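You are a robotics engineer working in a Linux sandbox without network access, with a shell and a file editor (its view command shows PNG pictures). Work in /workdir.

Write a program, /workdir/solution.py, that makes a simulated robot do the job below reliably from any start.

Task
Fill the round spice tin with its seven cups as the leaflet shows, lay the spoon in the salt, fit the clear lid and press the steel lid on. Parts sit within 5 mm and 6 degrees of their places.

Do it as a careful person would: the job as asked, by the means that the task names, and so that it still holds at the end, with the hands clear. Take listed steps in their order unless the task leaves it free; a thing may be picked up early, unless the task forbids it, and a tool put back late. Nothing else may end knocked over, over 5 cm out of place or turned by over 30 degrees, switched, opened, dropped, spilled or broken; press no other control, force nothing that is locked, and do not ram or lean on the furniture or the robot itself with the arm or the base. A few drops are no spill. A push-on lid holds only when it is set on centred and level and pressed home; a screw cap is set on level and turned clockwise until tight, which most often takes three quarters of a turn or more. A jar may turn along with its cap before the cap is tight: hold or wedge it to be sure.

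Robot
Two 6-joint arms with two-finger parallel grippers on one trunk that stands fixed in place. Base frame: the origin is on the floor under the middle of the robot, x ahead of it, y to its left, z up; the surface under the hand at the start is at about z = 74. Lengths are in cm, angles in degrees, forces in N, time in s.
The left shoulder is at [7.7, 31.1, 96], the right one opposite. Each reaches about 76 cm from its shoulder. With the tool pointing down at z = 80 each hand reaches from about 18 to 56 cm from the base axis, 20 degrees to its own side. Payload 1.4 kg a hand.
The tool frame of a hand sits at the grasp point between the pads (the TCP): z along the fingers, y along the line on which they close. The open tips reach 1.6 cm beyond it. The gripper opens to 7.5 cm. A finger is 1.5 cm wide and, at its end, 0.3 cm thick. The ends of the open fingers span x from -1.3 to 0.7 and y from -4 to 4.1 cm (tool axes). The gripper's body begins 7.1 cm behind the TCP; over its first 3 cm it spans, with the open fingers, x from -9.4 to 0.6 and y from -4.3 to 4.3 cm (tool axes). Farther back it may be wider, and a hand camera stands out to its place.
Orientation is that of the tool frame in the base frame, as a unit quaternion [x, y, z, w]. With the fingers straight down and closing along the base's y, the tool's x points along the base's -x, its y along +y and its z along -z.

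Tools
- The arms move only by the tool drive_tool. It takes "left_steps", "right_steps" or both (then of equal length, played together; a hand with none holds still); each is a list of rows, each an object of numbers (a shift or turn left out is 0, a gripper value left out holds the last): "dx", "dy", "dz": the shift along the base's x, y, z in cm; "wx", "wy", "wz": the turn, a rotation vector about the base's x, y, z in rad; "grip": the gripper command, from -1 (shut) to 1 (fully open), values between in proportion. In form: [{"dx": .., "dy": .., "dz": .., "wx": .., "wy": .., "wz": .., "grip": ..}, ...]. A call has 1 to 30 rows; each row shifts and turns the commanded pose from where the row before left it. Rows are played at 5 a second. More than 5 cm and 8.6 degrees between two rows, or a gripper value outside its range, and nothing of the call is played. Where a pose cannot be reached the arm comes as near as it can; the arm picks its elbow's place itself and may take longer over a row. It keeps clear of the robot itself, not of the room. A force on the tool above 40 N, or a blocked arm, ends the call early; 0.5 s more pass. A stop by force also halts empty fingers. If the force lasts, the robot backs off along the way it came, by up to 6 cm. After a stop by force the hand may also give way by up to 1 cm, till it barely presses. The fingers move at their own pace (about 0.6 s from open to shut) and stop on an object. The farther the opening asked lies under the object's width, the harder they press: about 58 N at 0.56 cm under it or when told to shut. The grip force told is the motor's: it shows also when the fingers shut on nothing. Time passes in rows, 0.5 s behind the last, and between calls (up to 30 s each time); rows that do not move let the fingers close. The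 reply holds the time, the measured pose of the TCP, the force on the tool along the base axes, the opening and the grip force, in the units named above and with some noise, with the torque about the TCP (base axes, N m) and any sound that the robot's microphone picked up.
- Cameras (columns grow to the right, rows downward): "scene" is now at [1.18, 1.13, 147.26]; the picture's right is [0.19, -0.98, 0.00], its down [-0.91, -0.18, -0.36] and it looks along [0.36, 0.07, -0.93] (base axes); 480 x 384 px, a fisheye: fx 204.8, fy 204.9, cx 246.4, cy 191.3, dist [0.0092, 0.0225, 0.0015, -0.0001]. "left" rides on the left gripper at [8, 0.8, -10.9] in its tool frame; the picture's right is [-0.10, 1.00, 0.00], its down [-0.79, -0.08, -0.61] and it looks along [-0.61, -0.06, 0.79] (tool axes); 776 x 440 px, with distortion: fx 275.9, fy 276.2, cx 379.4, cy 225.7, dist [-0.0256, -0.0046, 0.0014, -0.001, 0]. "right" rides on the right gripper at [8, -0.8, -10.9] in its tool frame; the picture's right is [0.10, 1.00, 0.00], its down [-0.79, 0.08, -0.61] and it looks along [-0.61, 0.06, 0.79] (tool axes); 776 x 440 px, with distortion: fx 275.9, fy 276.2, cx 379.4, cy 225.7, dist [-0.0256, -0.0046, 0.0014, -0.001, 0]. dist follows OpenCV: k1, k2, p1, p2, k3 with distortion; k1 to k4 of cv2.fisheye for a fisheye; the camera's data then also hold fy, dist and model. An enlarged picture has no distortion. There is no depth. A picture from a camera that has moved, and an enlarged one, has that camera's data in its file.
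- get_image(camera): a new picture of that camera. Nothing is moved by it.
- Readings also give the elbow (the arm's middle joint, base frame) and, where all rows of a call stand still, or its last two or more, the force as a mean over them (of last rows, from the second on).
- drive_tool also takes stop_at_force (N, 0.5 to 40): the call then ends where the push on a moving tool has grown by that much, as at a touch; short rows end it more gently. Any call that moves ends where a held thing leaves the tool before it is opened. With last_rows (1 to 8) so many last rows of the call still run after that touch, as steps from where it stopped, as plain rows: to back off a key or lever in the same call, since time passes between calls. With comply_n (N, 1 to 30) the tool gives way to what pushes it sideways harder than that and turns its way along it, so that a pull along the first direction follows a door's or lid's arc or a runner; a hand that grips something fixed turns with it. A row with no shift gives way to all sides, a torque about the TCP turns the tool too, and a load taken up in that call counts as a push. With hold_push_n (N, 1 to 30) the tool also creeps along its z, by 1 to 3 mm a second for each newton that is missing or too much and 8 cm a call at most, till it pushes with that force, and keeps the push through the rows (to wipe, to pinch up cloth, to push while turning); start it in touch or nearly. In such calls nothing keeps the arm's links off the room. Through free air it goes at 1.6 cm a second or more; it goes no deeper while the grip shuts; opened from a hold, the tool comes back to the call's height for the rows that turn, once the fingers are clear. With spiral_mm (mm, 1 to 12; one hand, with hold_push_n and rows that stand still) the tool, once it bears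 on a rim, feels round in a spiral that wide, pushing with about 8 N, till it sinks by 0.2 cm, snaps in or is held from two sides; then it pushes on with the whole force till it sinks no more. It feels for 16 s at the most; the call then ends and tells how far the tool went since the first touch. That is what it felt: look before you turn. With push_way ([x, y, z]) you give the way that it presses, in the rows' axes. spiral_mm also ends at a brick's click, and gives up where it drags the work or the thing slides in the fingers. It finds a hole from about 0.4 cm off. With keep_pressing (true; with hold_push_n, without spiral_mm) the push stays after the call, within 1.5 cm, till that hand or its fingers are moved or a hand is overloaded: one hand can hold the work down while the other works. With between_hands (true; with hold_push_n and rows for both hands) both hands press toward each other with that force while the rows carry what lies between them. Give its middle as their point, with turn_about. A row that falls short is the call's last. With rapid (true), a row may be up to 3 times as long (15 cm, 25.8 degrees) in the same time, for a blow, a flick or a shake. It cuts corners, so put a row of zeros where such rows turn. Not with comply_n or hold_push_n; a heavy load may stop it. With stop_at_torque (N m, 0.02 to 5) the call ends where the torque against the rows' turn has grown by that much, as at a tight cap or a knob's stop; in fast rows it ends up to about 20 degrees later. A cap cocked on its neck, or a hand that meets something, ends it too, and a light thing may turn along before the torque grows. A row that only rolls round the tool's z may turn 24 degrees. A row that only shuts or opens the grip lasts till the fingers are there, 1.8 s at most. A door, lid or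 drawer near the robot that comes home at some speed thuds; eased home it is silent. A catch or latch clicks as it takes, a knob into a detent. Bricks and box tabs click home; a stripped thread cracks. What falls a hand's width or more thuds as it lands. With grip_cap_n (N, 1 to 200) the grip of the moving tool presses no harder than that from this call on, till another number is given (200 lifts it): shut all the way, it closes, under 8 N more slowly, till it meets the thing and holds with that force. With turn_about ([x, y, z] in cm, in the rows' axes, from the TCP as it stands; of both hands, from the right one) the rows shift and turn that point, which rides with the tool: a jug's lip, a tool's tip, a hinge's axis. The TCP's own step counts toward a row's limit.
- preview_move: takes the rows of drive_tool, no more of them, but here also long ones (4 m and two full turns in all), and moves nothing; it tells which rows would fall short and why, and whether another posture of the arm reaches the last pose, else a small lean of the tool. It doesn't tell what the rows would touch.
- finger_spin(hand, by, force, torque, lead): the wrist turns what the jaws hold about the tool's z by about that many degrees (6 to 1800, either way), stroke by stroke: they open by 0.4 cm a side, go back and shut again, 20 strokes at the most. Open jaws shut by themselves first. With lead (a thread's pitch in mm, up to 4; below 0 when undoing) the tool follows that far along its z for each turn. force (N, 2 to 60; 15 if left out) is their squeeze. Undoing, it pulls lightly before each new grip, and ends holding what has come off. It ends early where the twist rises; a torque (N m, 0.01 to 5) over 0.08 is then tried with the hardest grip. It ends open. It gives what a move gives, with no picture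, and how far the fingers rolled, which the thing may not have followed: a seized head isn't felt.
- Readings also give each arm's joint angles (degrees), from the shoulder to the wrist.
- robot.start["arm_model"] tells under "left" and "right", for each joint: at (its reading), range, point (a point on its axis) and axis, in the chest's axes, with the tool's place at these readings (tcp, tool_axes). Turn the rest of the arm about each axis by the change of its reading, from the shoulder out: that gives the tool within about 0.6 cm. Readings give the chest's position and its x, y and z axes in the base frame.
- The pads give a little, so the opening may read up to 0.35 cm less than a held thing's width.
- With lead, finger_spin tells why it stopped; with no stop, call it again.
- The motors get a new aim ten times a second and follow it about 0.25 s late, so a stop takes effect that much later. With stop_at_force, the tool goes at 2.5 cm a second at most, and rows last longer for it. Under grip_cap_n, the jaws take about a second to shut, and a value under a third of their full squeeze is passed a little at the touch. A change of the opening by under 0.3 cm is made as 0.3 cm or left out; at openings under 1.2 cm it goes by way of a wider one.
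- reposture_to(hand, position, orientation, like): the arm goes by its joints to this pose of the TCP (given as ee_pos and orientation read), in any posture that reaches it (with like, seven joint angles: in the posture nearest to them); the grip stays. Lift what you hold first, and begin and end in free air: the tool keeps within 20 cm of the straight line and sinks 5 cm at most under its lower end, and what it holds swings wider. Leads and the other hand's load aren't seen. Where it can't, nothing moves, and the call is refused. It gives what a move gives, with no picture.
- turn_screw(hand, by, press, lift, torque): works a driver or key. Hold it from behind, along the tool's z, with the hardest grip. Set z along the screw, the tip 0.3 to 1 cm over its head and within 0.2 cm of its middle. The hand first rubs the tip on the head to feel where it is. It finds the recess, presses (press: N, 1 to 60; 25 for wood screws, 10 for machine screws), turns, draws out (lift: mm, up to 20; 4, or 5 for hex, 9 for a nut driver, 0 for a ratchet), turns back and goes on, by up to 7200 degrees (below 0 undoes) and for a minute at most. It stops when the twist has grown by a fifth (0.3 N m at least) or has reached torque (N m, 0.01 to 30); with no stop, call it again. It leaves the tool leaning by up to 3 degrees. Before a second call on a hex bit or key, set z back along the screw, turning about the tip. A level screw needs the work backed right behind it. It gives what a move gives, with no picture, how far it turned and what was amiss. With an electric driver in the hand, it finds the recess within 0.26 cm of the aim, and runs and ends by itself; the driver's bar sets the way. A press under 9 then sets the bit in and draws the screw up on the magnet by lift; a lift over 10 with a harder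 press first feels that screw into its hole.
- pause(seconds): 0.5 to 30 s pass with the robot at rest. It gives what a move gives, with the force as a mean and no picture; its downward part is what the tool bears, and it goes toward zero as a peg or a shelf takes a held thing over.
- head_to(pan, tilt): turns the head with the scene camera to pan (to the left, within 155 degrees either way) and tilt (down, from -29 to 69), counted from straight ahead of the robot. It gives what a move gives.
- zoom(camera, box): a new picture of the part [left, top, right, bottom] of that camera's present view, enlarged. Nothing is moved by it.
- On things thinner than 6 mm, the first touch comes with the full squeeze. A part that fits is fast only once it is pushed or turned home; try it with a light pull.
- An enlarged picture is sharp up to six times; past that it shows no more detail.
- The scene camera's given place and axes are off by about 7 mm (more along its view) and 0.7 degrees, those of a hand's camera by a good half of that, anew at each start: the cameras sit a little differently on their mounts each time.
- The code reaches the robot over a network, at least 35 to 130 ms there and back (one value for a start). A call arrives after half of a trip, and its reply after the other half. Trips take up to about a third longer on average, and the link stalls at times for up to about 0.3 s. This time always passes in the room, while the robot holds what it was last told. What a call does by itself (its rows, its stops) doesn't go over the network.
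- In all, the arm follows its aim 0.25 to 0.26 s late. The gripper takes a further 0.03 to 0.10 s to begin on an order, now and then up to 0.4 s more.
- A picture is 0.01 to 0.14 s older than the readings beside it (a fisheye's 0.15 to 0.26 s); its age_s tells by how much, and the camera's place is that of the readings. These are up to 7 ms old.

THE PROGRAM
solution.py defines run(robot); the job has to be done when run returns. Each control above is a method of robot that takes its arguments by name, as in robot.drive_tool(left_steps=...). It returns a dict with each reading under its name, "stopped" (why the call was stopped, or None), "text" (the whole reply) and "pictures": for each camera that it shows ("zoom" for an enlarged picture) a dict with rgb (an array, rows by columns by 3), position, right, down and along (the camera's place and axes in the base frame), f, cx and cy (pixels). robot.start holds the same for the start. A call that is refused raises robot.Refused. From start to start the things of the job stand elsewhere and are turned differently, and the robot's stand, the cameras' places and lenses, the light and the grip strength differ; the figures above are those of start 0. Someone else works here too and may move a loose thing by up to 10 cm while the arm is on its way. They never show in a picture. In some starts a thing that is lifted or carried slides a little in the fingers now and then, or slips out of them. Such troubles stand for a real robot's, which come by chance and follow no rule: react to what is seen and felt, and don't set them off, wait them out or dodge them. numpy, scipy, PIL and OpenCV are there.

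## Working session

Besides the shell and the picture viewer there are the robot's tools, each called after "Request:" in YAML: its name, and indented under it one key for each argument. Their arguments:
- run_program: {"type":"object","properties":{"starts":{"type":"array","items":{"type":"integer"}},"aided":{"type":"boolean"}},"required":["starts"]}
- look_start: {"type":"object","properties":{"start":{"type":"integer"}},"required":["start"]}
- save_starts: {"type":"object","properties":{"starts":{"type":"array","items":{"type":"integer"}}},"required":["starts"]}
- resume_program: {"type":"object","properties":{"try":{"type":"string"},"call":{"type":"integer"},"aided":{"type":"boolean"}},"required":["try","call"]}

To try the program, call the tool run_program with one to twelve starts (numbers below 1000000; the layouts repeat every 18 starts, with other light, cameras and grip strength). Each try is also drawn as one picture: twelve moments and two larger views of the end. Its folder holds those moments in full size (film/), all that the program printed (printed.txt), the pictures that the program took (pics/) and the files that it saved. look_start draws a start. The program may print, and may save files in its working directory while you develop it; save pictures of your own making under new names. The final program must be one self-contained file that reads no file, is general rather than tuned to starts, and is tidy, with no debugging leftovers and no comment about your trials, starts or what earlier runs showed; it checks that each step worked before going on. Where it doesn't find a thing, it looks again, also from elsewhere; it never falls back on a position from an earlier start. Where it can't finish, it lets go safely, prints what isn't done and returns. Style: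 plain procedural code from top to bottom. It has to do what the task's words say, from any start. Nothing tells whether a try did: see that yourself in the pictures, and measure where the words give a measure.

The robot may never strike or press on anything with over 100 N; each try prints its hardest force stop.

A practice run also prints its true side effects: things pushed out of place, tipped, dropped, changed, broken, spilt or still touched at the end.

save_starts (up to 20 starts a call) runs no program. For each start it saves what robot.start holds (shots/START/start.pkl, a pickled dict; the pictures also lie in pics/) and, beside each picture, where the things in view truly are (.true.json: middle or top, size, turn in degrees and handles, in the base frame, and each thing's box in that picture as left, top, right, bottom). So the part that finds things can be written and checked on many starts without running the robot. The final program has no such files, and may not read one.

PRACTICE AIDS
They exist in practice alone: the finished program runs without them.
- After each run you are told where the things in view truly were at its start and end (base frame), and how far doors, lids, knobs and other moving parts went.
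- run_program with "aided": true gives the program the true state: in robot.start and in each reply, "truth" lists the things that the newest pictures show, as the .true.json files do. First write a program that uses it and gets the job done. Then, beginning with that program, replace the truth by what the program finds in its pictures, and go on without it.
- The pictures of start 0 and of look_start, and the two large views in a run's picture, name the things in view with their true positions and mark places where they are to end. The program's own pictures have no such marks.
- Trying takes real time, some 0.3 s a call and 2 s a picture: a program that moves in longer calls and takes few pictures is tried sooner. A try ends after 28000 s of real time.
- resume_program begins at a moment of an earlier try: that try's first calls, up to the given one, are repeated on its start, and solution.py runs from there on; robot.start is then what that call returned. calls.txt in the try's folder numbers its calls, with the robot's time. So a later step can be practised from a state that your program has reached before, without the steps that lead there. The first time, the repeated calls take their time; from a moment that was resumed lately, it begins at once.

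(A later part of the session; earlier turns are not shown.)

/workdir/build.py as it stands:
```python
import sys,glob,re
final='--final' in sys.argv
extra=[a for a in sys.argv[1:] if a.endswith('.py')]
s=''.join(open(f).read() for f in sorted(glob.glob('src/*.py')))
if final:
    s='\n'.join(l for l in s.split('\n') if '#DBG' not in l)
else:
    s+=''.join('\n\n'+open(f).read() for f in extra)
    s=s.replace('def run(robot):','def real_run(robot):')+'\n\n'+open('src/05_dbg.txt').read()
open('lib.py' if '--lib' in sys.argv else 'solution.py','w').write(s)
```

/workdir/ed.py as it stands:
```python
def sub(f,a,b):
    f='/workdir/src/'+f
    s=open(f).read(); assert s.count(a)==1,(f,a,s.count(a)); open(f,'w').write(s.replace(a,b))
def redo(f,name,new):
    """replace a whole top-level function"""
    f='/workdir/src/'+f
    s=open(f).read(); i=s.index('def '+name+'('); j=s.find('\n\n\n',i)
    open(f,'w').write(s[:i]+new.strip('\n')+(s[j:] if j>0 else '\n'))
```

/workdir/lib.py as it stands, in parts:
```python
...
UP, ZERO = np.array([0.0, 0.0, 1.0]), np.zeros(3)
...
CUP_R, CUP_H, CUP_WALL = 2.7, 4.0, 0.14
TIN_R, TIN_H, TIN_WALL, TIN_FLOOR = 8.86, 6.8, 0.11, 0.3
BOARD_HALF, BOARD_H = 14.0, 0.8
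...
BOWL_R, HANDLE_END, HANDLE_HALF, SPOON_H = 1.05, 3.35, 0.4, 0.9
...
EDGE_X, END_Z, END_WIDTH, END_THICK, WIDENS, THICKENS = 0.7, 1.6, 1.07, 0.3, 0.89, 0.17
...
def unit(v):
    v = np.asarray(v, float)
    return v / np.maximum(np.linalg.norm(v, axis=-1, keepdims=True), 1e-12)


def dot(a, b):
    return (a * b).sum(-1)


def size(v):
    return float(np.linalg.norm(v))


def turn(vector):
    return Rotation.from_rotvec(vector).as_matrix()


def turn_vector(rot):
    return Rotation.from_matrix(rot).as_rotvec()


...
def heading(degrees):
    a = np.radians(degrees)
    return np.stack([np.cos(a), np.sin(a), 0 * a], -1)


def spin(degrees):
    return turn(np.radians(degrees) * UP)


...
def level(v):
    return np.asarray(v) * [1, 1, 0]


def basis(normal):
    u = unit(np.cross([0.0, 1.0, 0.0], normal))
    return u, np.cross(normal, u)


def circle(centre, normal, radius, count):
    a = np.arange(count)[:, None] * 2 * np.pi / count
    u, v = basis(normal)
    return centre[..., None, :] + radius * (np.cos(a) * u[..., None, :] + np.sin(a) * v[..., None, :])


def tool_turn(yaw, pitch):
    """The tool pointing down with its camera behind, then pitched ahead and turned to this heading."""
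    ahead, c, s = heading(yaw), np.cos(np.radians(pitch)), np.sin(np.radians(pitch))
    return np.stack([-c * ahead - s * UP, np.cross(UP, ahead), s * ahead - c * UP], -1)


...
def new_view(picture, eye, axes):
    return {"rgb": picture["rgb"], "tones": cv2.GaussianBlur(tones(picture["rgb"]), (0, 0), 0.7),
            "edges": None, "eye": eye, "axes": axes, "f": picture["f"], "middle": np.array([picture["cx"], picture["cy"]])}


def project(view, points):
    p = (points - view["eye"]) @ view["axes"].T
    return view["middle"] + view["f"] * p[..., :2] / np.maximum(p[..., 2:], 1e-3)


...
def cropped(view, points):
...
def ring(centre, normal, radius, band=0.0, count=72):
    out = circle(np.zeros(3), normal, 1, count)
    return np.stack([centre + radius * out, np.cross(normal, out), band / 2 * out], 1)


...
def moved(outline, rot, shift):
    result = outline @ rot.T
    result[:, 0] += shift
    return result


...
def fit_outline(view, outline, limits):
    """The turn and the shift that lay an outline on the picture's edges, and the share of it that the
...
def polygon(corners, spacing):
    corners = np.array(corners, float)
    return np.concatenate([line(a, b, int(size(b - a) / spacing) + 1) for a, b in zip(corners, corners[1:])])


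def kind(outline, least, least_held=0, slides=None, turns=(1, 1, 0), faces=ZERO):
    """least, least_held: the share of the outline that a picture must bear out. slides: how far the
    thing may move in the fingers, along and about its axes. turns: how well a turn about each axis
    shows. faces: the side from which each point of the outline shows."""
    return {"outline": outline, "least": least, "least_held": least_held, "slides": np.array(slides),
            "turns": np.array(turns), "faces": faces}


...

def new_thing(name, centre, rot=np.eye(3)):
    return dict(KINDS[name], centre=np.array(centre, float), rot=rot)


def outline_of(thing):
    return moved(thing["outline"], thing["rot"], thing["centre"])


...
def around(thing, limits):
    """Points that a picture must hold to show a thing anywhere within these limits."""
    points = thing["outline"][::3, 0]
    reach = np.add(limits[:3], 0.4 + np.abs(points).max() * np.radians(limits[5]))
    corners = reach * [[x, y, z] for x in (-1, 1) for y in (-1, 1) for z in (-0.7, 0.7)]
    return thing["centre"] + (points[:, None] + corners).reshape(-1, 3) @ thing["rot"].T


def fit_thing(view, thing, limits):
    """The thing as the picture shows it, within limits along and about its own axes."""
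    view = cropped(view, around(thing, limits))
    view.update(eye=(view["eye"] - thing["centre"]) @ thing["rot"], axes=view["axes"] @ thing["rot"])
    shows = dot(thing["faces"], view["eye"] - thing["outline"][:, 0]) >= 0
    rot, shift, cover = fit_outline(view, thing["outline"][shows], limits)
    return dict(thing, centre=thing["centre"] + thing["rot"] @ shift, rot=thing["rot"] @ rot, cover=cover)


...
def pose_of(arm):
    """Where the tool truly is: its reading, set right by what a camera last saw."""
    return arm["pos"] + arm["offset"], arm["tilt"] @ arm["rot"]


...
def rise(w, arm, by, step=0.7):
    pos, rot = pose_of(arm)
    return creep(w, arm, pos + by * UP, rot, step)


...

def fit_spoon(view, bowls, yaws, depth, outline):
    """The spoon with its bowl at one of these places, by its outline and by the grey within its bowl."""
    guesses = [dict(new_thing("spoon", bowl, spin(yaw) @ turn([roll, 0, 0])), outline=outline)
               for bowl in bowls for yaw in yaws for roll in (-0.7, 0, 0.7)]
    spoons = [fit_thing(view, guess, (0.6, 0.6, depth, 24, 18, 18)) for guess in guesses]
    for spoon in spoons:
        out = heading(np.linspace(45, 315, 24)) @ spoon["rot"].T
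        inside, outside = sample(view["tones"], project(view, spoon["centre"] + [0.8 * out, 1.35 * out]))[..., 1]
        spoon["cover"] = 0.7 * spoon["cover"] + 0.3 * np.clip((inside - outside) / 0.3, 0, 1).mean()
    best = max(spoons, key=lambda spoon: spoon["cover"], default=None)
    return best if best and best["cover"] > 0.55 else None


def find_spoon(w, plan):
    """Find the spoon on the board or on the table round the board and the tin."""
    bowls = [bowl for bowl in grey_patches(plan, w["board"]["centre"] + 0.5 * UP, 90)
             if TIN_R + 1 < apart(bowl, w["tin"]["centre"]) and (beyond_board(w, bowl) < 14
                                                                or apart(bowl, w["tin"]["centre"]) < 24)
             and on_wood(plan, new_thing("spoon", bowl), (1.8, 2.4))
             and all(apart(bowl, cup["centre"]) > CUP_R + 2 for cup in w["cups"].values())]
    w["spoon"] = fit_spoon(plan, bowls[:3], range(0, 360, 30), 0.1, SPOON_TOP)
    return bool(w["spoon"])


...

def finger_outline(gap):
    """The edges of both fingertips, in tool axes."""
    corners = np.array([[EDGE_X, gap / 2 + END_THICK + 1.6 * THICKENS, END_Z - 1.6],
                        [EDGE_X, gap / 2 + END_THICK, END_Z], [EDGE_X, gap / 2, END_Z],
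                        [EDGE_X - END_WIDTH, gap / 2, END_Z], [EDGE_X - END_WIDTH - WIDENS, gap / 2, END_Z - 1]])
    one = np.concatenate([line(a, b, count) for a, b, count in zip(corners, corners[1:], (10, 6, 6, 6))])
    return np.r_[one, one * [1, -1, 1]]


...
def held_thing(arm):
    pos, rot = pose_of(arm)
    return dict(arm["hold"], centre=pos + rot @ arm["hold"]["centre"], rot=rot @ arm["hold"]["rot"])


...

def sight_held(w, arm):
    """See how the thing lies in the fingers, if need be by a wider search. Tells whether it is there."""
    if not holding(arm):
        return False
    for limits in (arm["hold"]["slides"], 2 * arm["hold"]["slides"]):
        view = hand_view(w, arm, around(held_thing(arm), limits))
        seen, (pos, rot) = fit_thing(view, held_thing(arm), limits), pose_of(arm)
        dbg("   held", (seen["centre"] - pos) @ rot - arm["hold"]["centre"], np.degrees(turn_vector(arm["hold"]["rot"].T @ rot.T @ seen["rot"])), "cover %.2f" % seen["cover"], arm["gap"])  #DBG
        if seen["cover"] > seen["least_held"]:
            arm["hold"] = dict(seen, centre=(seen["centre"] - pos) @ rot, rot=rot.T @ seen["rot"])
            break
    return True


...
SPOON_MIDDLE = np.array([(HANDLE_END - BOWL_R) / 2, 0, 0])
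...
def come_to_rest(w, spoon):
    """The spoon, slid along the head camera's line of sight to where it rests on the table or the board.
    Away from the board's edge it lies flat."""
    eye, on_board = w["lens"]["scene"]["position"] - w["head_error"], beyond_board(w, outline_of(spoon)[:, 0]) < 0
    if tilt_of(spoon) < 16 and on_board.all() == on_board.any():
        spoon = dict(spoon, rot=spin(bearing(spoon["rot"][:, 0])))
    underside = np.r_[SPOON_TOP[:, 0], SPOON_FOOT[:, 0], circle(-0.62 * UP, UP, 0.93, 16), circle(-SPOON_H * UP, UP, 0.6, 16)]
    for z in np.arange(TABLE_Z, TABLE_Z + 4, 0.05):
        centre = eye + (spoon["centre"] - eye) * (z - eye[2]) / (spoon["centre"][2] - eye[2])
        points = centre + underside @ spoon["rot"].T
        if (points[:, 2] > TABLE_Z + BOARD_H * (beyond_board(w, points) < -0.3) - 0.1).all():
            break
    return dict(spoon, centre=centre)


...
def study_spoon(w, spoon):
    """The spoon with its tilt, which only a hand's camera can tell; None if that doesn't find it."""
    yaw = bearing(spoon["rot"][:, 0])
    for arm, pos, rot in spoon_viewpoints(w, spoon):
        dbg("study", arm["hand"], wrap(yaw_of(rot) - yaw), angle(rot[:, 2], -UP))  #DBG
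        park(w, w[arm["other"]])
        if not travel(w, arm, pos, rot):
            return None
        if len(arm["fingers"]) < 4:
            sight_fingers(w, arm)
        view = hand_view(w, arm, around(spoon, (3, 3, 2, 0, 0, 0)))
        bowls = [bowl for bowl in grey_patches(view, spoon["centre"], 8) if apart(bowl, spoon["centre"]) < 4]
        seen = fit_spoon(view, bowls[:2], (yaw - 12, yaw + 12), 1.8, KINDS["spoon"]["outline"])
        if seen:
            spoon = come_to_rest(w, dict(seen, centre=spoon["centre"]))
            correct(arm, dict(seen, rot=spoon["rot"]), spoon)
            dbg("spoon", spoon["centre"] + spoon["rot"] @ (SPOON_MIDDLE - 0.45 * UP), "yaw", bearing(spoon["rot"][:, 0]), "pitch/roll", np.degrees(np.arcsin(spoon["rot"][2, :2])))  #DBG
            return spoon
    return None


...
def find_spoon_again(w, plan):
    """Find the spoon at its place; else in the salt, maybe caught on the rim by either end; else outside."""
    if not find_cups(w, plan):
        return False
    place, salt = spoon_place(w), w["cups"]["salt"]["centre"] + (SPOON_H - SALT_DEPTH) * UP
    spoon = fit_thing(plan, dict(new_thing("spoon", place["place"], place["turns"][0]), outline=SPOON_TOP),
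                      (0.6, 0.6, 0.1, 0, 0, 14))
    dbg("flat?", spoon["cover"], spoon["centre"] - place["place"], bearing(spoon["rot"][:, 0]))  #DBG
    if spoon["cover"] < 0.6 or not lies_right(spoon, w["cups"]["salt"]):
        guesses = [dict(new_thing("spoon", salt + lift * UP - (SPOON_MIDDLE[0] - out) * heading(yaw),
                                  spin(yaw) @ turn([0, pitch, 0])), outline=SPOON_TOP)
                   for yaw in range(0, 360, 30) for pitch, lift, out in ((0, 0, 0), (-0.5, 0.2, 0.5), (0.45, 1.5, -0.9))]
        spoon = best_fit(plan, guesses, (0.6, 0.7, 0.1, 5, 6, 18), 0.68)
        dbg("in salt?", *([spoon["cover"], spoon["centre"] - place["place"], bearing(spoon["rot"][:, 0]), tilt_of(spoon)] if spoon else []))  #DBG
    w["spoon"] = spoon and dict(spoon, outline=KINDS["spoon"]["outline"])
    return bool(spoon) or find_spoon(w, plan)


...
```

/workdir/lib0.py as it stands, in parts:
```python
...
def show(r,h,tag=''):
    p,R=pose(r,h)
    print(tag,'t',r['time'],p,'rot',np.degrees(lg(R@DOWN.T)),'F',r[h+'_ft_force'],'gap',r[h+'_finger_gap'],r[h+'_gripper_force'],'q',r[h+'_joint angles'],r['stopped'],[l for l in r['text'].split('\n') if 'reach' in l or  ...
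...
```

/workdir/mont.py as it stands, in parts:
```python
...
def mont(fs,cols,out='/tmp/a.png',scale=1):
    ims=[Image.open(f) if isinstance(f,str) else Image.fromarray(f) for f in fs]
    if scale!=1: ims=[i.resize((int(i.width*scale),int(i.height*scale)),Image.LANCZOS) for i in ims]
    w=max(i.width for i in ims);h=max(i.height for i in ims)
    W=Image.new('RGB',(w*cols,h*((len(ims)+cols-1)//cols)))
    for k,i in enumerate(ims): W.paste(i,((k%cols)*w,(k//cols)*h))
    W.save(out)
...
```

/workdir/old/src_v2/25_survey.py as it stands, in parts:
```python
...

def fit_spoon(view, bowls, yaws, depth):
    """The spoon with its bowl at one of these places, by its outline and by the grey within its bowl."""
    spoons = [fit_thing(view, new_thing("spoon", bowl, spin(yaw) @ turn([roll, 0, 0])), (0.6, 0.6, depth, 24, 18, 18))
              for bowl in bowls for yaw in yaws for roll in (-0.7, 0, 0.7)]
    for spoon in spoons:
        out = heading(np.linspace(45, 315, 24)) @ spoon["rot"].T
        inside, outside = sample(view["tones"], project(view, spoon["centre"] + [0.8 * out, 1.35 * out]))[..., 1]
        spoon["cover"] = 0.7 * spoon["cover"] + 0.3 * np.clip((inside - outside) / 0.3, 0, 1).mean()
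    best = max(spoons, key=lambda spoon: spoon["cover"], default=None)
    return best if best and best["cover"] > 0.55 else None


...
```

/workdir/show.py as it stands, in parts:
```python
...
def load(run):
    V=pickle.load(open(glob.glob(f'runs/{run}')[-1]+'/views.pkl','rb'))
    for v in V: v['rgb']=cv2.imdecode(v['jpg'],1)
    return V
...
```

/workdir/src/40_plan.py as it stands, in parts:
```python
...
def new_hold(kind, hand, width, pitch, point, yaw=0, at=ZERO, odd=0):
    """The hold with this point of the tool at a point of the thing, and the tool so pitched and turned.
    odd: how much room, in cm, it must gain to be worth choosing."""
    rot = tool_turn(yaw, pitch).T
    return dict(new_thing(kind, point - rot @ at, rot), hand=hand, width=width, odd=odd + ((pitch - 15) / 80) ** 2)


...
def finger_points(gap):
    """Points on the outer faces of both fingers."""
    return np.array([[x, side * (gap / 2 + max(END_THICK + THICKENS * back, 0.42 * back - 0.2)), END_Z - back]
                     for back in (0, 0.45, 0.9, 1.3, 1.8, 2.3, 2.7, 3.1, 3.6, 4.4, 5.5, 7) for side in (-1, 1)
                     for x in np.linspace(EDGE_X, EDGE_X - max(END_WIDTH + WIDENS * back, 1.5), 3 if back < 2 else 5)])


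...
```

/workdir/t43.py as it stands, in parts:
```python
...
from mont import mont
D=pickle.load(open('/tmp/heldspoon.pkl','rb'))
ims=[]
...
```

View /tmp/a.png

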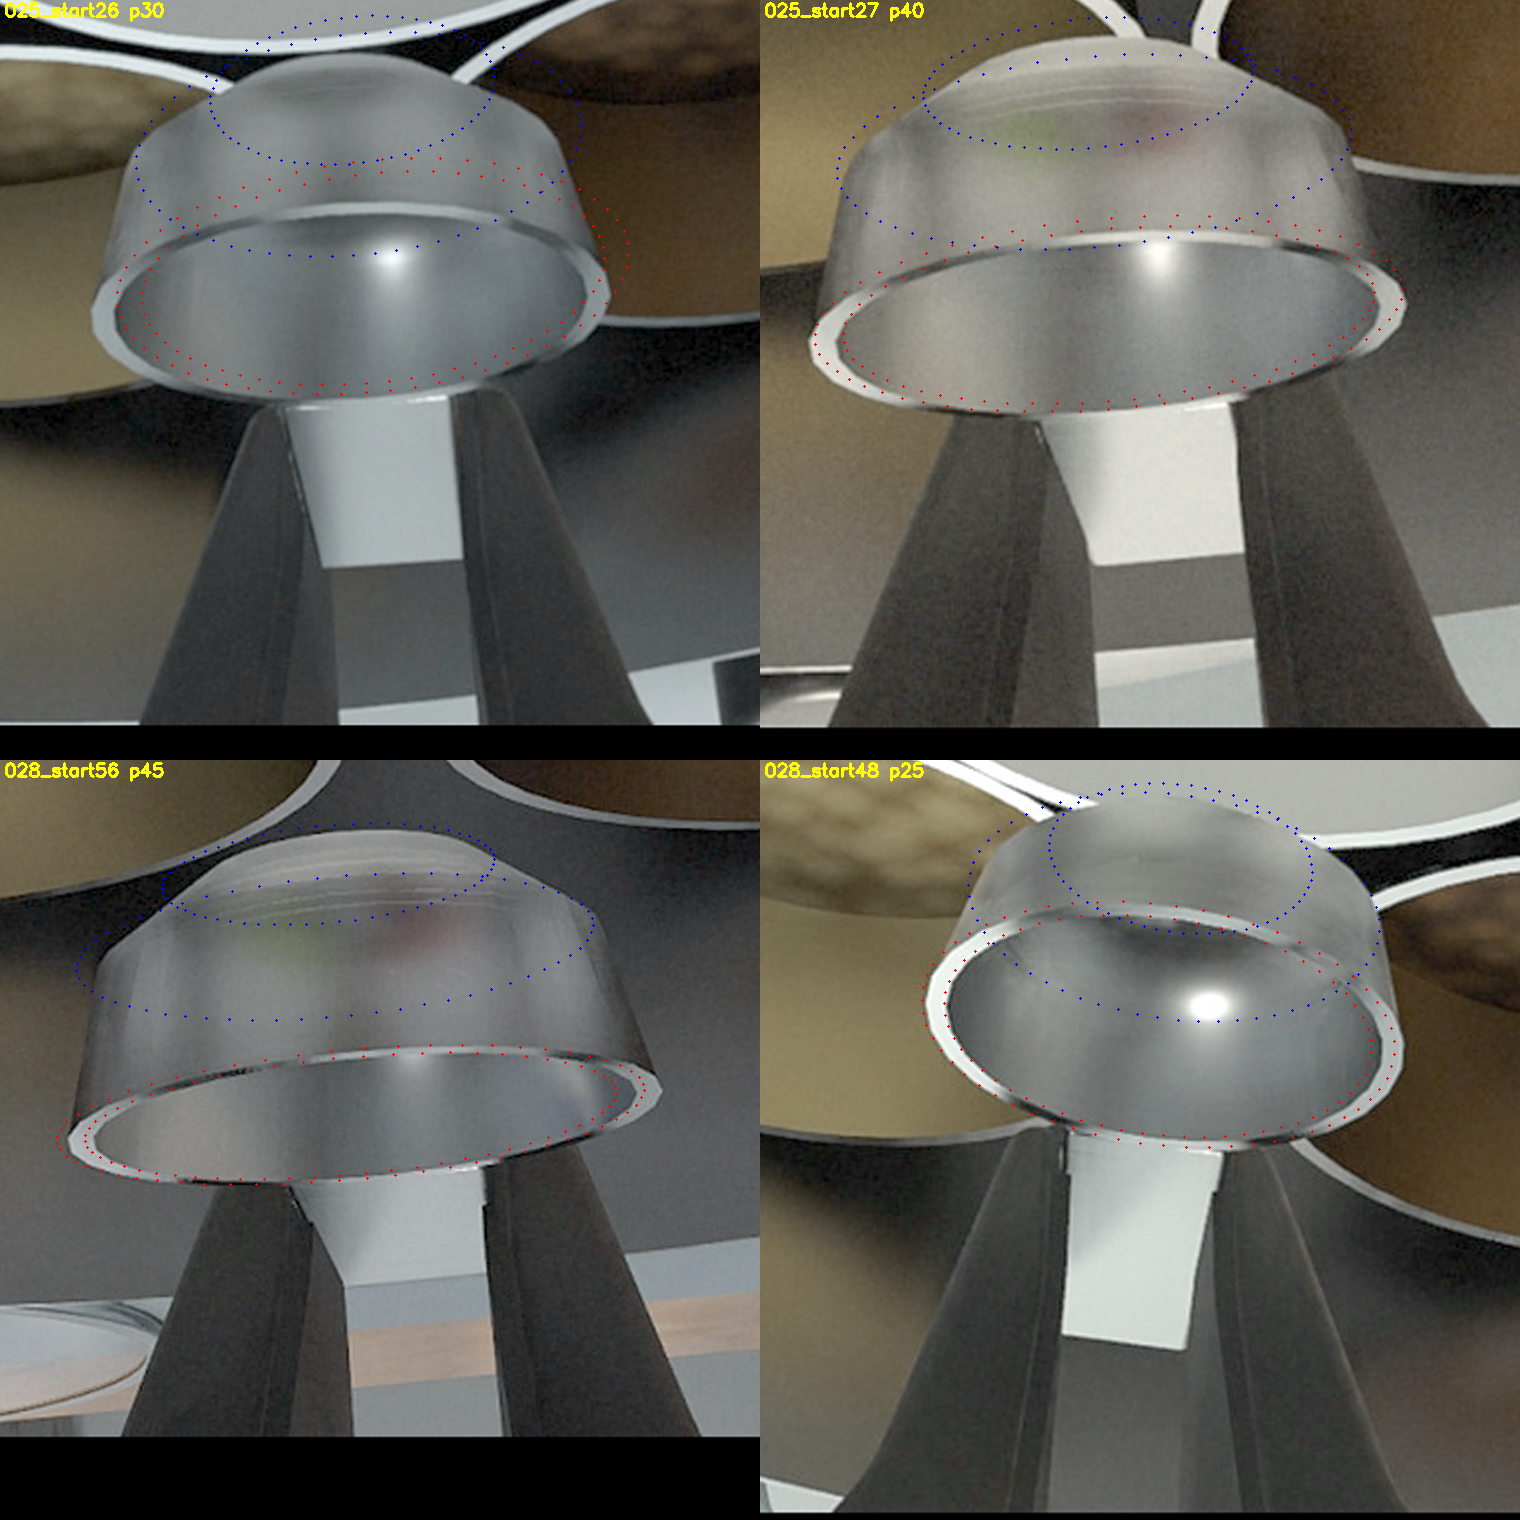

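```bash
cd /workdir && cp -r src old/src_v7 && cp lib.py oldlib.py && python3 - <<'EOF'
from ed import *
s=open('src/22_things.py').read()
i=s.index('def kind('); j=s.index('def new_thing')
s=s[:i]+'''def kind(outline, least, least_held=0, slides=None, turns=(1, 1, 0), seen_from=None):
    """least, least_held: the share of the outline that a picture must bear out. slides: how far the
    thing may move in the fingers, along and about its axes. turns: how well a turn about each axis
    shows. seen_from: gives the outline for a camera's place, where it depends on that."""
    return {"outline": outline, "least": least, "least_held": least_held, "slides": np.array(slides),
            "turns": np.array(turns), "seen_from": seen_from, "pivot": ZERO}


SPOON_TOP = np.r_[ring(ZERO, UP, BOWL_R - 0.04, 0.1, 28),
                  polygon([[x, y * HANDLE_HALF, 0] for x, y in ((BOWL_R, -1), (HANDLE_END, -1), (HANDLE_END, 1),
                                                               (BOWL_R, 1))], 0.1)]
SPOON_FOOT = polygon([[HANDLE_END, y * HANDLE_HALF, z * SPOON_H] for y, z in ((-1, 0), (-1, -1), (1, -1), (1, 0))], 0.12)
BOWL = np.concatenate([ring(z * UP, UP, r, 0, 40) for r, z in ((BOWL_R + 0.01, 0), (0.91, -0.62), (0.56, -SPOON_H))])
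DISC, BEVEL, SKIRT = ring(ZERO, UP, 8.74, 0, 130), ring(-0.33 * UP, UP, 9.06, 0, 130), ring(-1.33 * UP, UP, 9.06, 0, 70)


def spoon_from(eye):
    """The spoon's top and, from near by, the bowl's silhouette and as much of the foot as shows."""
    if size(eye) > 40:
        return SPOON_TOP
    bowl, foot = BOWL[:, 0], SPOON_FOOT[:, 0]
    flat = (bowl - eye) @ np.transpose(basis(unit(eye))) / ((eye - bowl) @ unit(eye))[:, None]
    hull = bowl[cv2.convexHull(np.float32(flat), returnPoints=False)[:, 0]]
    silhouette = polygon(np.r_[hull, hull[:1]], 0.15)
    over = foot + (eye - foot) * foot[:, 2:] / np.minimum(foot[:, 2:] - eye[2], -0.1)
    shows = (over[:, 0] > HANDLE_END) | (np.abs(over[:, 1]) > HANDLE_HALF + 0.05)
    return np.r_[SPOON_TOP, silhouette[silhouette[:, 0, 2] < -0.05], SPOON_FOOT[shows]]


def steel_lid_from(eye):
    """The lid's top, and its bevel and skirt where they face the camera."""
    return np.concatenate([DISC] + [edge[dot(unit(level(edge[:, 0])) + rise * UP, eye - edge[:, 0]) >= 0]
                                    for edge, rise in ((BEVEL, 0.6), (SKIRT, -0.2))])


KINDS = {
    "cup": kind(ring(ZERO, UP, CUP_R - CUP_WALL / 2, CUP_WALL, 60), 0.4, 0.7, (0.8, 0.2, 0.8, 5, 14, 0)),
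    "tin": kind(ring(ZERO, UP, TIN_R - TIN_WALL / 2, TIN_WALL, 150), 0.33),
    "clear lid": kind(ring(ZERO, UP, 8.22, 0.46, 120), 0.35, 0.5, (0.8, 0.4, 0.8, 5, 10, 0)),
    "steel lid": kind(np.r_[DISC, BEVEL, SKIRT], 0.35, 0.5, (0.8, 0.4, 0.8, 5, 10, 0), seen_from=steel_lid_from),
    "board": kind(polygon(BOARD_HALF * np.sqrt(2) * heading(np.arange(45, 406, 90)), 1.4), 0.3),
    "spoon": kind(np.r_[SPOON_TOP, SPOON_FOOT, BOWL], 0.42, 0.5, (0.7, 0.15, 0.5, 10, 12, 0), (0.4, 0.4, 1), spoon_from)}


'''+s[j:]
open('src/22_things.py','w').write(s)
redo('22_things.py','fit_thing','''
def fit_thing(view, thing, limits, hidden=None):
    """The thing as the picture shows it, within limits along its own axes and about its pivot.
    hidden tells which points to leave out."""
    view, pivot = cropped(view, around(thing, limits)), thing["pivot"]
    eye = (view["eye"] - thing["centre"]) @ thing["rot"]
    outline = thing["seen_from"](eye) if thing["seen_from"] else thing["outline"]
    if hidden:
        outline = outline[~hidden(thing["centre"] + outline[:, 0] @ thing["rot"].T)]
    view.update(eye=eye - pivot, axes=view["axes"] @ thing["rot"])
    rot, shift, cover = fit_outline(view, moved(outline, np.eye(3), -pivot), limits)
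    return dict(thing, centre=thing["centre"] + thing["rot"] @ (pivot + shift - rot @ pivot), rot=thing["rot"] @ rot,
                cover=cover)
''')
sub('30_hand.py','def sight_held(w, arm):','''def behind_fingers(arm, points):
    """Which points, given in tool axes, the fingers hide from the hand's camera or all but touch."""
    rays = points + np.linspace(0, 0.6, 60)[:, None, None] * (arm["eye"] - points)
    inset, out, back = EDGE_X - rays[..., 0], np.abs(rays[..., 1]) - arm["gap"] / 2, END_Z - rays[..., 2]
    return ((back > 0) & (inset > 0) & (inset < END_WIDTH + WIDENS * back)
            & (out > -0.1) & (out < finger_thickness(back))).any(0)


def sight_held(w, arm):''')
sub('30_hand.py','''        seen, (pos, rot) = fit_thing(view, held_thing(arm), limits), pose_of(arm)
''','''        pos, rot = pose_of(arm)
        seen = fit_thing(view, held_thing(arm), limits, lambda points: behind_fingers(arm, (points - pos) @ rot))
''')
sub('30_hand.py','def finger_outline(gap):','''def finger_thickness(back):
    """How thick a finger is, this far back from its end."""
    return np.maximum(END_THICK + THICKENS * back, 0.42 * back - 0.2)


def finger_outline(gap):''')
sub('40_plan.py','(gap / 2 + max(END_THICK + THICKENS * back, 0.42 * back - 0.2))','(gap / 2 + finger_thickness(back))')
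sub('40_plan.py','''    return dict(new_thing(kind, point - rot @ at, rot), hand=hand, width=width, odd=odd + ((pitch - 15) / 80) ** 2)''',
'''    return dict(new_thing(kind, point - rot @ at, rot), hand=hand, width=width, pivot=at,
                odd=odd + ((pitch - 15) / 80) ** 2)''')
sub('70_spoon.py','''    underside = np.r_[SPOON_TOP[:, 0], SPOON_FOOT[:, 0], circle(-0.62 * UP, UP, 0.93, 16), circle(-SPOON_H * UP, UP, 0.6, 16)]
''','')
sub('70_spoon.py','points = centre + underside @ spoon["rot"].T','points = outline_of(dict(spoon, centre=centre))[:, 0]')
sub('70_spoon.py',', 1.8, KINDS["spoon"]["outline"])',', 1.8)')
sub('70_spoon.py','''    spoon = fit_thing(plan, dict(new_thing("spoon", place["place"], place["turns"][0]), outline=SPOON_TOP),
                      (0.6, 0.6, 0.1, 0, 0, 14))''','''    spoon = fit_thing(plan, new_thing("spoon", place["place"], place["turns"][0]), (0.6, 0.6, 0.1, 0, 0, 14))''')
sub('70_spoon.py','''        guesses = [dict(new_thing("spoon", salt + lift * UP - (SPOON_MIDDLE[0] - out) * heading(yaw),
                                  spin(yaw) @ turn([0, pitch, 0])), outline=SPOON_TOP)
''','''        guesses = [new_thing("spoon", salt + lift * UP - (SPOON_MIDDLE[0] - out) * heading(yaw),
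                             spin(yaw) @ turn([0, pitch, 0]))
''')
sub('70_spoon.py','''    w["spoon"] = spoon and dict(spoon, outline=KINDS["spoon"]["outline"])''','''    w["spoon"] = spoon''')
sub('25_survey.py','def fit_spoon(view, bowls, yaws, depth, outline):','def fit_spoon(view, bowls, yaws, depth):')
sub('25_survey.py','''[dict(new_thing("spoon", bowl, spin(yaw) @ turn([roll, 0, 0])), outline=outline)
''','''[new_thing("spoon", bowl, spin(yaw) @ turn([roll, 0, 0]))
''')
sub('25_survey.py',', 0.1, SPOON_TOP)',', 0.1)')
EOF
python3 build.py --lib
cat > t44.py <<'EOF'
from lib import *
import lib,pickle,sys
from mont import mont
from multiprocessing import Pool
D=pickle.load(open('/tmp/heldspoon.pkl','rb'))
def job(k):
    d=D[k]; arm={'eye':d['eye'],'gap':d['gap']}; out=[]
    hold=dict(new_thing('spoon',d['taken'],tool_turn(d['yaw'],d['pitch']).T),pivot=np.array([2.2,0,0]))
    true=(d['true']-d['pos'])@d['rot']; R0=hold['rot']
    lim=np.array(eval(sys.argv[1]) if d['yaw']==0 else eval(sys.argv[2]))
    for P in d['views']:
        view=new_view(dict(rgb=P['rgb'],f=P['f'],cx=P['middle'][0],cy=P['middle'][1]),d['eye'],d['axes']); view['marks']=[]
        seen=fit_thing(view,hold,lim,lambda p:behind_fingers(arm,p)); hold=seen
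        out.append('%s %4.1f %.2f'%(((seen['centre']-true)@d['rot'].T)[1:],np.degrees(turn_vector(R0.T@seen['rot']))[1],seen['cover']))
    px=project(view,outline_of(seen)[:,0]); c=px.mean(0); h=max(np.ptp(px,axis=0).max()*0.68,60)
    s=500/(2*h); M=np.array([[s,0,250-s*c[0]],[0,s,250-s*c[1]]])
    im=cv2.warpAffine((255*(view['rgb']/255.)**0.6).astype(np.uint8),M,(500,500),flags=cv2.INTER_CUBIC)
    for p,g in zip(view['marks'][-1][0]+view['middle'],view['marks'][-1][1]): cv2.circle(im,tuple(np.round(M@np.r_[p,1]).astype(int)),2,(0,255,0) if g else (255,0,255),-1)
    cv2.putText(im,d['run']+' p%d'%d['pitch'],(4,16),0,0.6,(255,255,0),2)
    return '%s y%d p%d old %s | '%(d['run'][-2:],d['yaw'],d['pitch'],(d['est']-d['true'])[1:])+' | '.join(out),im
last=[k for k in range(len(D)) if k==len(D)-1 or D[k+1]['views'][0] is not D[k]['views'][0]]
R=Pool(2).map(job,last)
print('\n'.join(r[0] for r in R)); mont([r[1] for r in R][:9],3)
EOF
python3 t44.py "(0.7,0.15,0.5,10,12,0)" "(0.6,0.15,0.04,0,10,0)"
```

```text
26 y0 p30 old [-1.13 -0.44] | [-0.46 -0.12]  5.4 0.63 | [-0.13  0.05]  6.1 0.72 | [-0.02  0.1 ]  6.3 0.72 | [-0.04  0.09]  6.2 0.72
27 y0 p40 old [-0.25 -0.03] | [-0.07  0.03]  0.4 0.70 | [-0.02  0.04]  0.4 0.77 | [-0.02  0.04]  0.4 0.83 | [-0.02  0.04]  0.5 0.79
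40 y-180 p-5 old [ 0.21 -0.45] | [ 0.12 -0.33] -1.7 0.76 | [ 0.09 -0.16]  2.3 0.80 | [ 0.1  -0.24] -1.0 0.81 | [ 0.09 -0.22] -1.1 0.81
41 y-180 p5 old [ 0.31 -0.31] | [ 0.09 -0.05] -1.0 0.81 | [ 0.07 -0.04] -0.9 0.76 | [ 0.09 -0.06] -1.0 0.71 | [ 0.12 -0.09] -0.9 0.79 | [ 0.11 -0.08] -0.8 0.68
42 y-180 p0 old [ 0.25 -0.38] | [ 0.   -0.06] -2.9 0.70 | [0.01 0.  ] -1.6 0.73 | [-0.02  0.03] -1.7 0.73 | [-0.03  0.05] -1.8 0.72
42 y-180 p-5 old [-0.09  0.15] | [-0.05  0.02]  5.0 0.65 | [0.   0.46] 16.8 0.76 | [-0.02  0.6 ] 20.2 0.70
48 y-180 p-5 old [ 0.45 -0.86] | [ 0.12 -0.32]  5.4 0.81 | [ 0.13 -0.3 ]  5.2 0.71 | [ 0.11 -0.29]  4.8 0.71
48 y0 p25 old [0.19 0.12] | [-0.05 -0.02]  5.2 0.77 | [-0.02 -0.  ]  5.3 0.75 | [0.01 0.02]  5.3 0.74 | [0.03 0.03]  5.3 0.72
56 y0 p45 old [-0.29 -0.06] | [-0.05  0.  ]  0.8 0.76 | [-0.05  0.  ]  0.8 0.73 | [-0.06 -0.  ]  0.8 0.72
```

View /tmp/a.png

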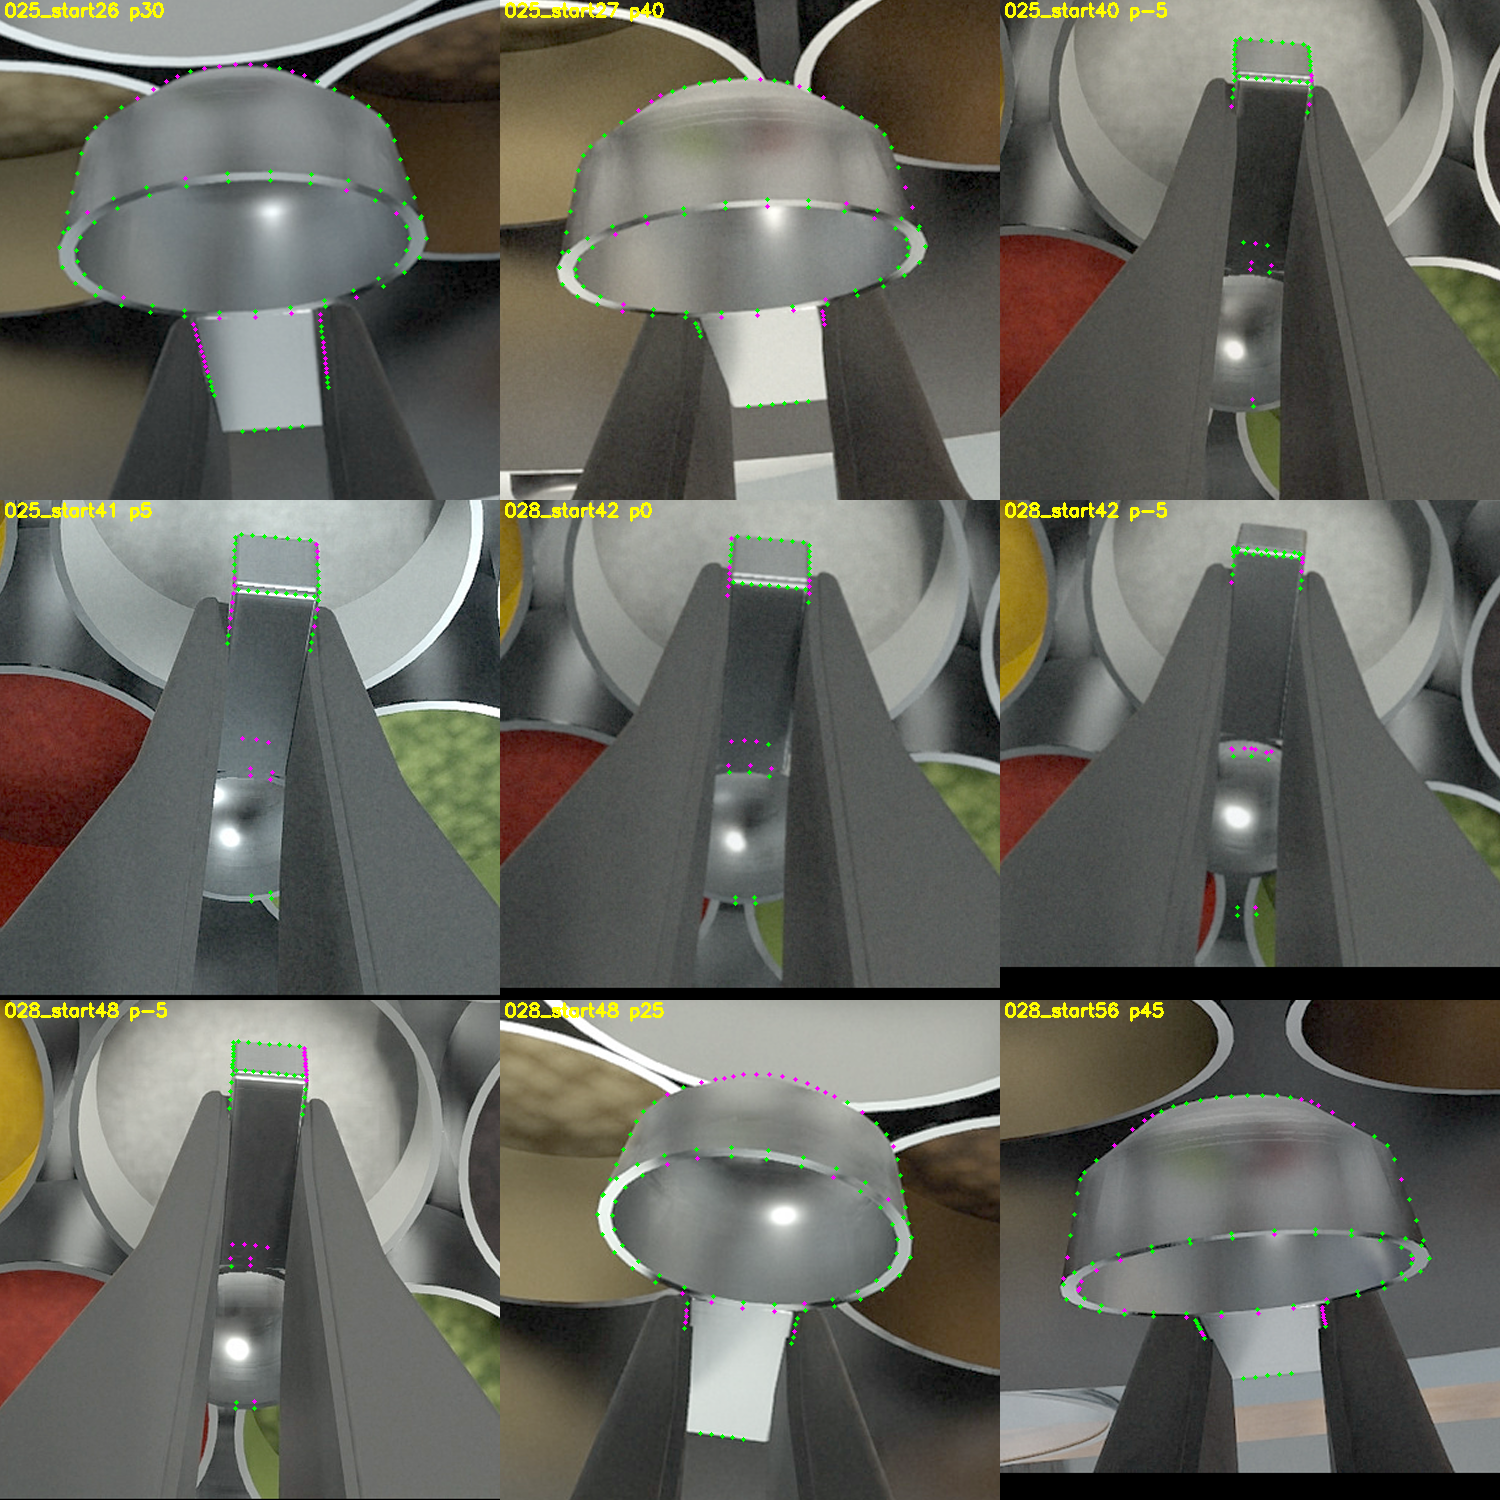

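```bash
cd /workdir && python3 - <<'EOF'
from ed import *
s=open('src/22_things.py').read()
i=s.index('SPOON_TOP = '); j=s.index('def steel_lid_from')
s=s[:i]+'''HANDLE = polygon([[x, y * HANDLE_HALF, 0] for x, y in ((BOWL_R, -1), (HANDLE_END, -1), (HANDLE_END, 1), (BOWL_R, 1))], 0.1)
FOOT = polygon([[HANDLE_END, y * HANDLE_HALF, z * SPOON_H] for y, z in ((-1, 0), (-1, -1), (1, -1), (1, 0))], 0.12)
BOWL = np.concatenate([ring(z * UP, UP, r, 0, 40) for r, z in ((BOWL_R + 0.01, 0), (0.91, -0.62), (0.56, -SPOON_H))])
DISC, BEVEL, SKIRT = ring(ZERO, UP, 8.74, 0, 130), ring(-0.33 * UP, UP, 9.06, 0, 130), ring(-1.33 * UP, UP, 9.06, 0, 70)


def spoon_from(eye):
    """The spoon's top and, from near by, as much of the bowl's silhouette and the foot as its handle lets show."""
    if size(eye) > 40:
        return np.r_[ring(ZERO, UP, BOWL_R - 0.04, 0.1, 28), HANDLE]
    bowl = BOWL[:, 0]
    flat = (bowl - eye) @ np.transpose(basis(unit(eye))) / ((eye - bowl) @ unit(eye))[:, None]
    hull = bowl[cv2.convexHull(np.float32(flat), returnPoints=False)[:, 0]]
    below = np.r_[polygon(np.r_[hull, hull[:1]], 0.15), FOOT]
    x, y, z = below[:, 0].T
    share = z / np.minimum(z - eye[2], -0.1)
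    x, y = x + share * (eye[0] - x), y + share * (eye[1] - y)
    covered = (z > -0.05) | (x > 0) & (x < HANDLE_END) & (np.abs(y) < HANDLE_HALF + 0.05)
    return np.r_[ring(ZERO, UP, BOWL_R - 0.04, 0.1, 64), HANDLE, below[~covered]]


'''+s[j:]
s=s.replace('np.r_[SPOON_TOP, SPOON_FOOT, BOWL]','np.r_[BOWL, HANDLE, FOOT]')
open('src/22_things.py','w').write(s)
EOF
grep -n "SPOON_TOP\|SPOON_FOOT" src/*; python3 build.py --lib; python3 t44.py "(0.7,0.15,0.5,10,12,0)" "(0.6,0.15,0.04,0,10,0)";  python3 t44.py "(1.0,0.15,0.7,10,12,0)" "(0.6,0.15,0.04,0,6,0)"
```

```text
26 y0 p30 old [-1.13 -0.44] | [-0.25 -0.02]  5.8 0.68 | [-0.08  0.08]  6.2 0.77 | [-0.03  0.1 ]  6.3 0.75 | [-0.03  0.1 ]  6.3 0.77
27 y0 p40 old [-0.25 -0.03] | [-0.03  0.04]  0.4 0.75 | [-0.    0.04]  0.5 0.75 | [0.02 0.05]  0.5 0.81 | [0.01 0.05]  0.5 0.82
40 y-180 p-5 old [ 0.21 -0.45] | [ 0.11 -0.2 ]  2.7 0.76 | [ 0.1  -0.18]  2.5 0.79 | [ 0.1  -0.16]  2.4 0.80 | [ 0.09 -0.16]  2.4 0.77
41 y-180 p5 old [ 0.31 -0.31] | [ 0.09 -0.06] -1.0 0.81 | [ 0.09 -0.  ]  0.1 0.76 | [0.07 0.02] -0.0 0.73 | [0.07 0.03] -0.0 0.78 | [0.05 0.04] -0.1 0.73
42 y-180 p0 old [ 0.25 -0.38] | [-0.01  0.02] -1.8 0.74 | [-0.    0.02] -1.7 0.76 | [-0.02  0.04] -1.7 0.80 | [-0.03  0.06] -1.8 0.78
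42 y-180 p-5 old [-0.09  0.15] | [ 0.01 -0.01]  4.9 0.65 | [ 0. -0.]  4.4 0.65 | [0. 0.]  4.8 0.60
48 y-180 p-5 old [ 0.45 -0.86] | [ 0.12 -0.32]  5.3 0.75 | [ 0.2  -0.29]  6.0 0.68 | [ 0.21 -0.39]  3.3 0.77
48 y0 p25 old [0.19 0.12] | [-0.01  0.01]  5.3 0.80 | [-0.01  0.  ]  5.3 0.82 | [0.02 0.02]  5.3 0.80 | [0.02 0.02]  5.3 0.79
56 y0 p45 old [-0.29 -0.06] | [-0.04  0.  ]  0.8 0.77 | [-0.03  0.  ]  0.8 0.74 | [-0.04  0.  ]  0.8 0.75
26 y0 p30 old [-1.13 -0.44] | [-0.06  0.09]  6.1 0.82 | [-0.09  0.07]  6.1 0.75 | [-0.03  0.1 ]  6.3 0.75 | [-0.04  0.1 ]  6.2 0.78
27 y0 p40 old [-0.25 -0.03] | [-0.02  0.04]  0.4 0.74 | [0.01 0.05]  0.5 0.79 | [0.02 0.05]  0.5 0.80 | [0.01 0.05]  0.5 0.82
40 y-180 p-5 old [ 0.21 -0.45] | [ 0.11 -0.2 ]  2.6 0.74 | [ 0.1  -0.18]  2.6 0.80 | [ 0.09 -0.15]  2.5 0.79 | [ 0.09 -0.16]  2.3 0.75
41 y-180 p5 old [ 0.31 -0.31] | [ 0.09 -0.06] -1.1 0.81 | [0.09 0.01]  0.3 0.75 | [0.07 0.01] -0.3 0.74 | [0.07 0.02] -0.0 0.77 | [0.05 0.05] -0.2 0.73
42 y-180 p0 old [ 0.25 -0.38] | [-0.02  0.04] -1.7 0.76 | [-0.01  0.03] -1.8 0.80 | [-0.02  0.04] -1.8 0.82 | [-0.03  0.05] -1.8 0.77
42 y-180 p-5 old [-0.09  0.15] | [-0.05  0.07]  5.5 0.67 | [-0.02  0.05]  4.3 0.66 | [-0.08  0.09]  4.9 0.67
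48 y-180 p-5 old [ 0.45 -0.86] | [ 0.13 -0.33]  5.6 0.77 | [ 0.23 -0.39]  4.3 0.67 | [ 0.22 -0.41]  3.5 0.77
48 y0 p25 old [0.19 0.12] | [-0.02  0.  ]  5.3 0.81 | [0.01 0.02]  5.4 0.81 | [0.01 0.01]  5.3 0.80 | [0.01 0.02]  5.3 0.78
56 y0 p45 old [-0.29 -0.06] | [-0.04  0.01]  0.8 0.77 | [-0.04  0.  ]  0.8 0.74 | [-0.03  0.  ]  0.8 0.75
```

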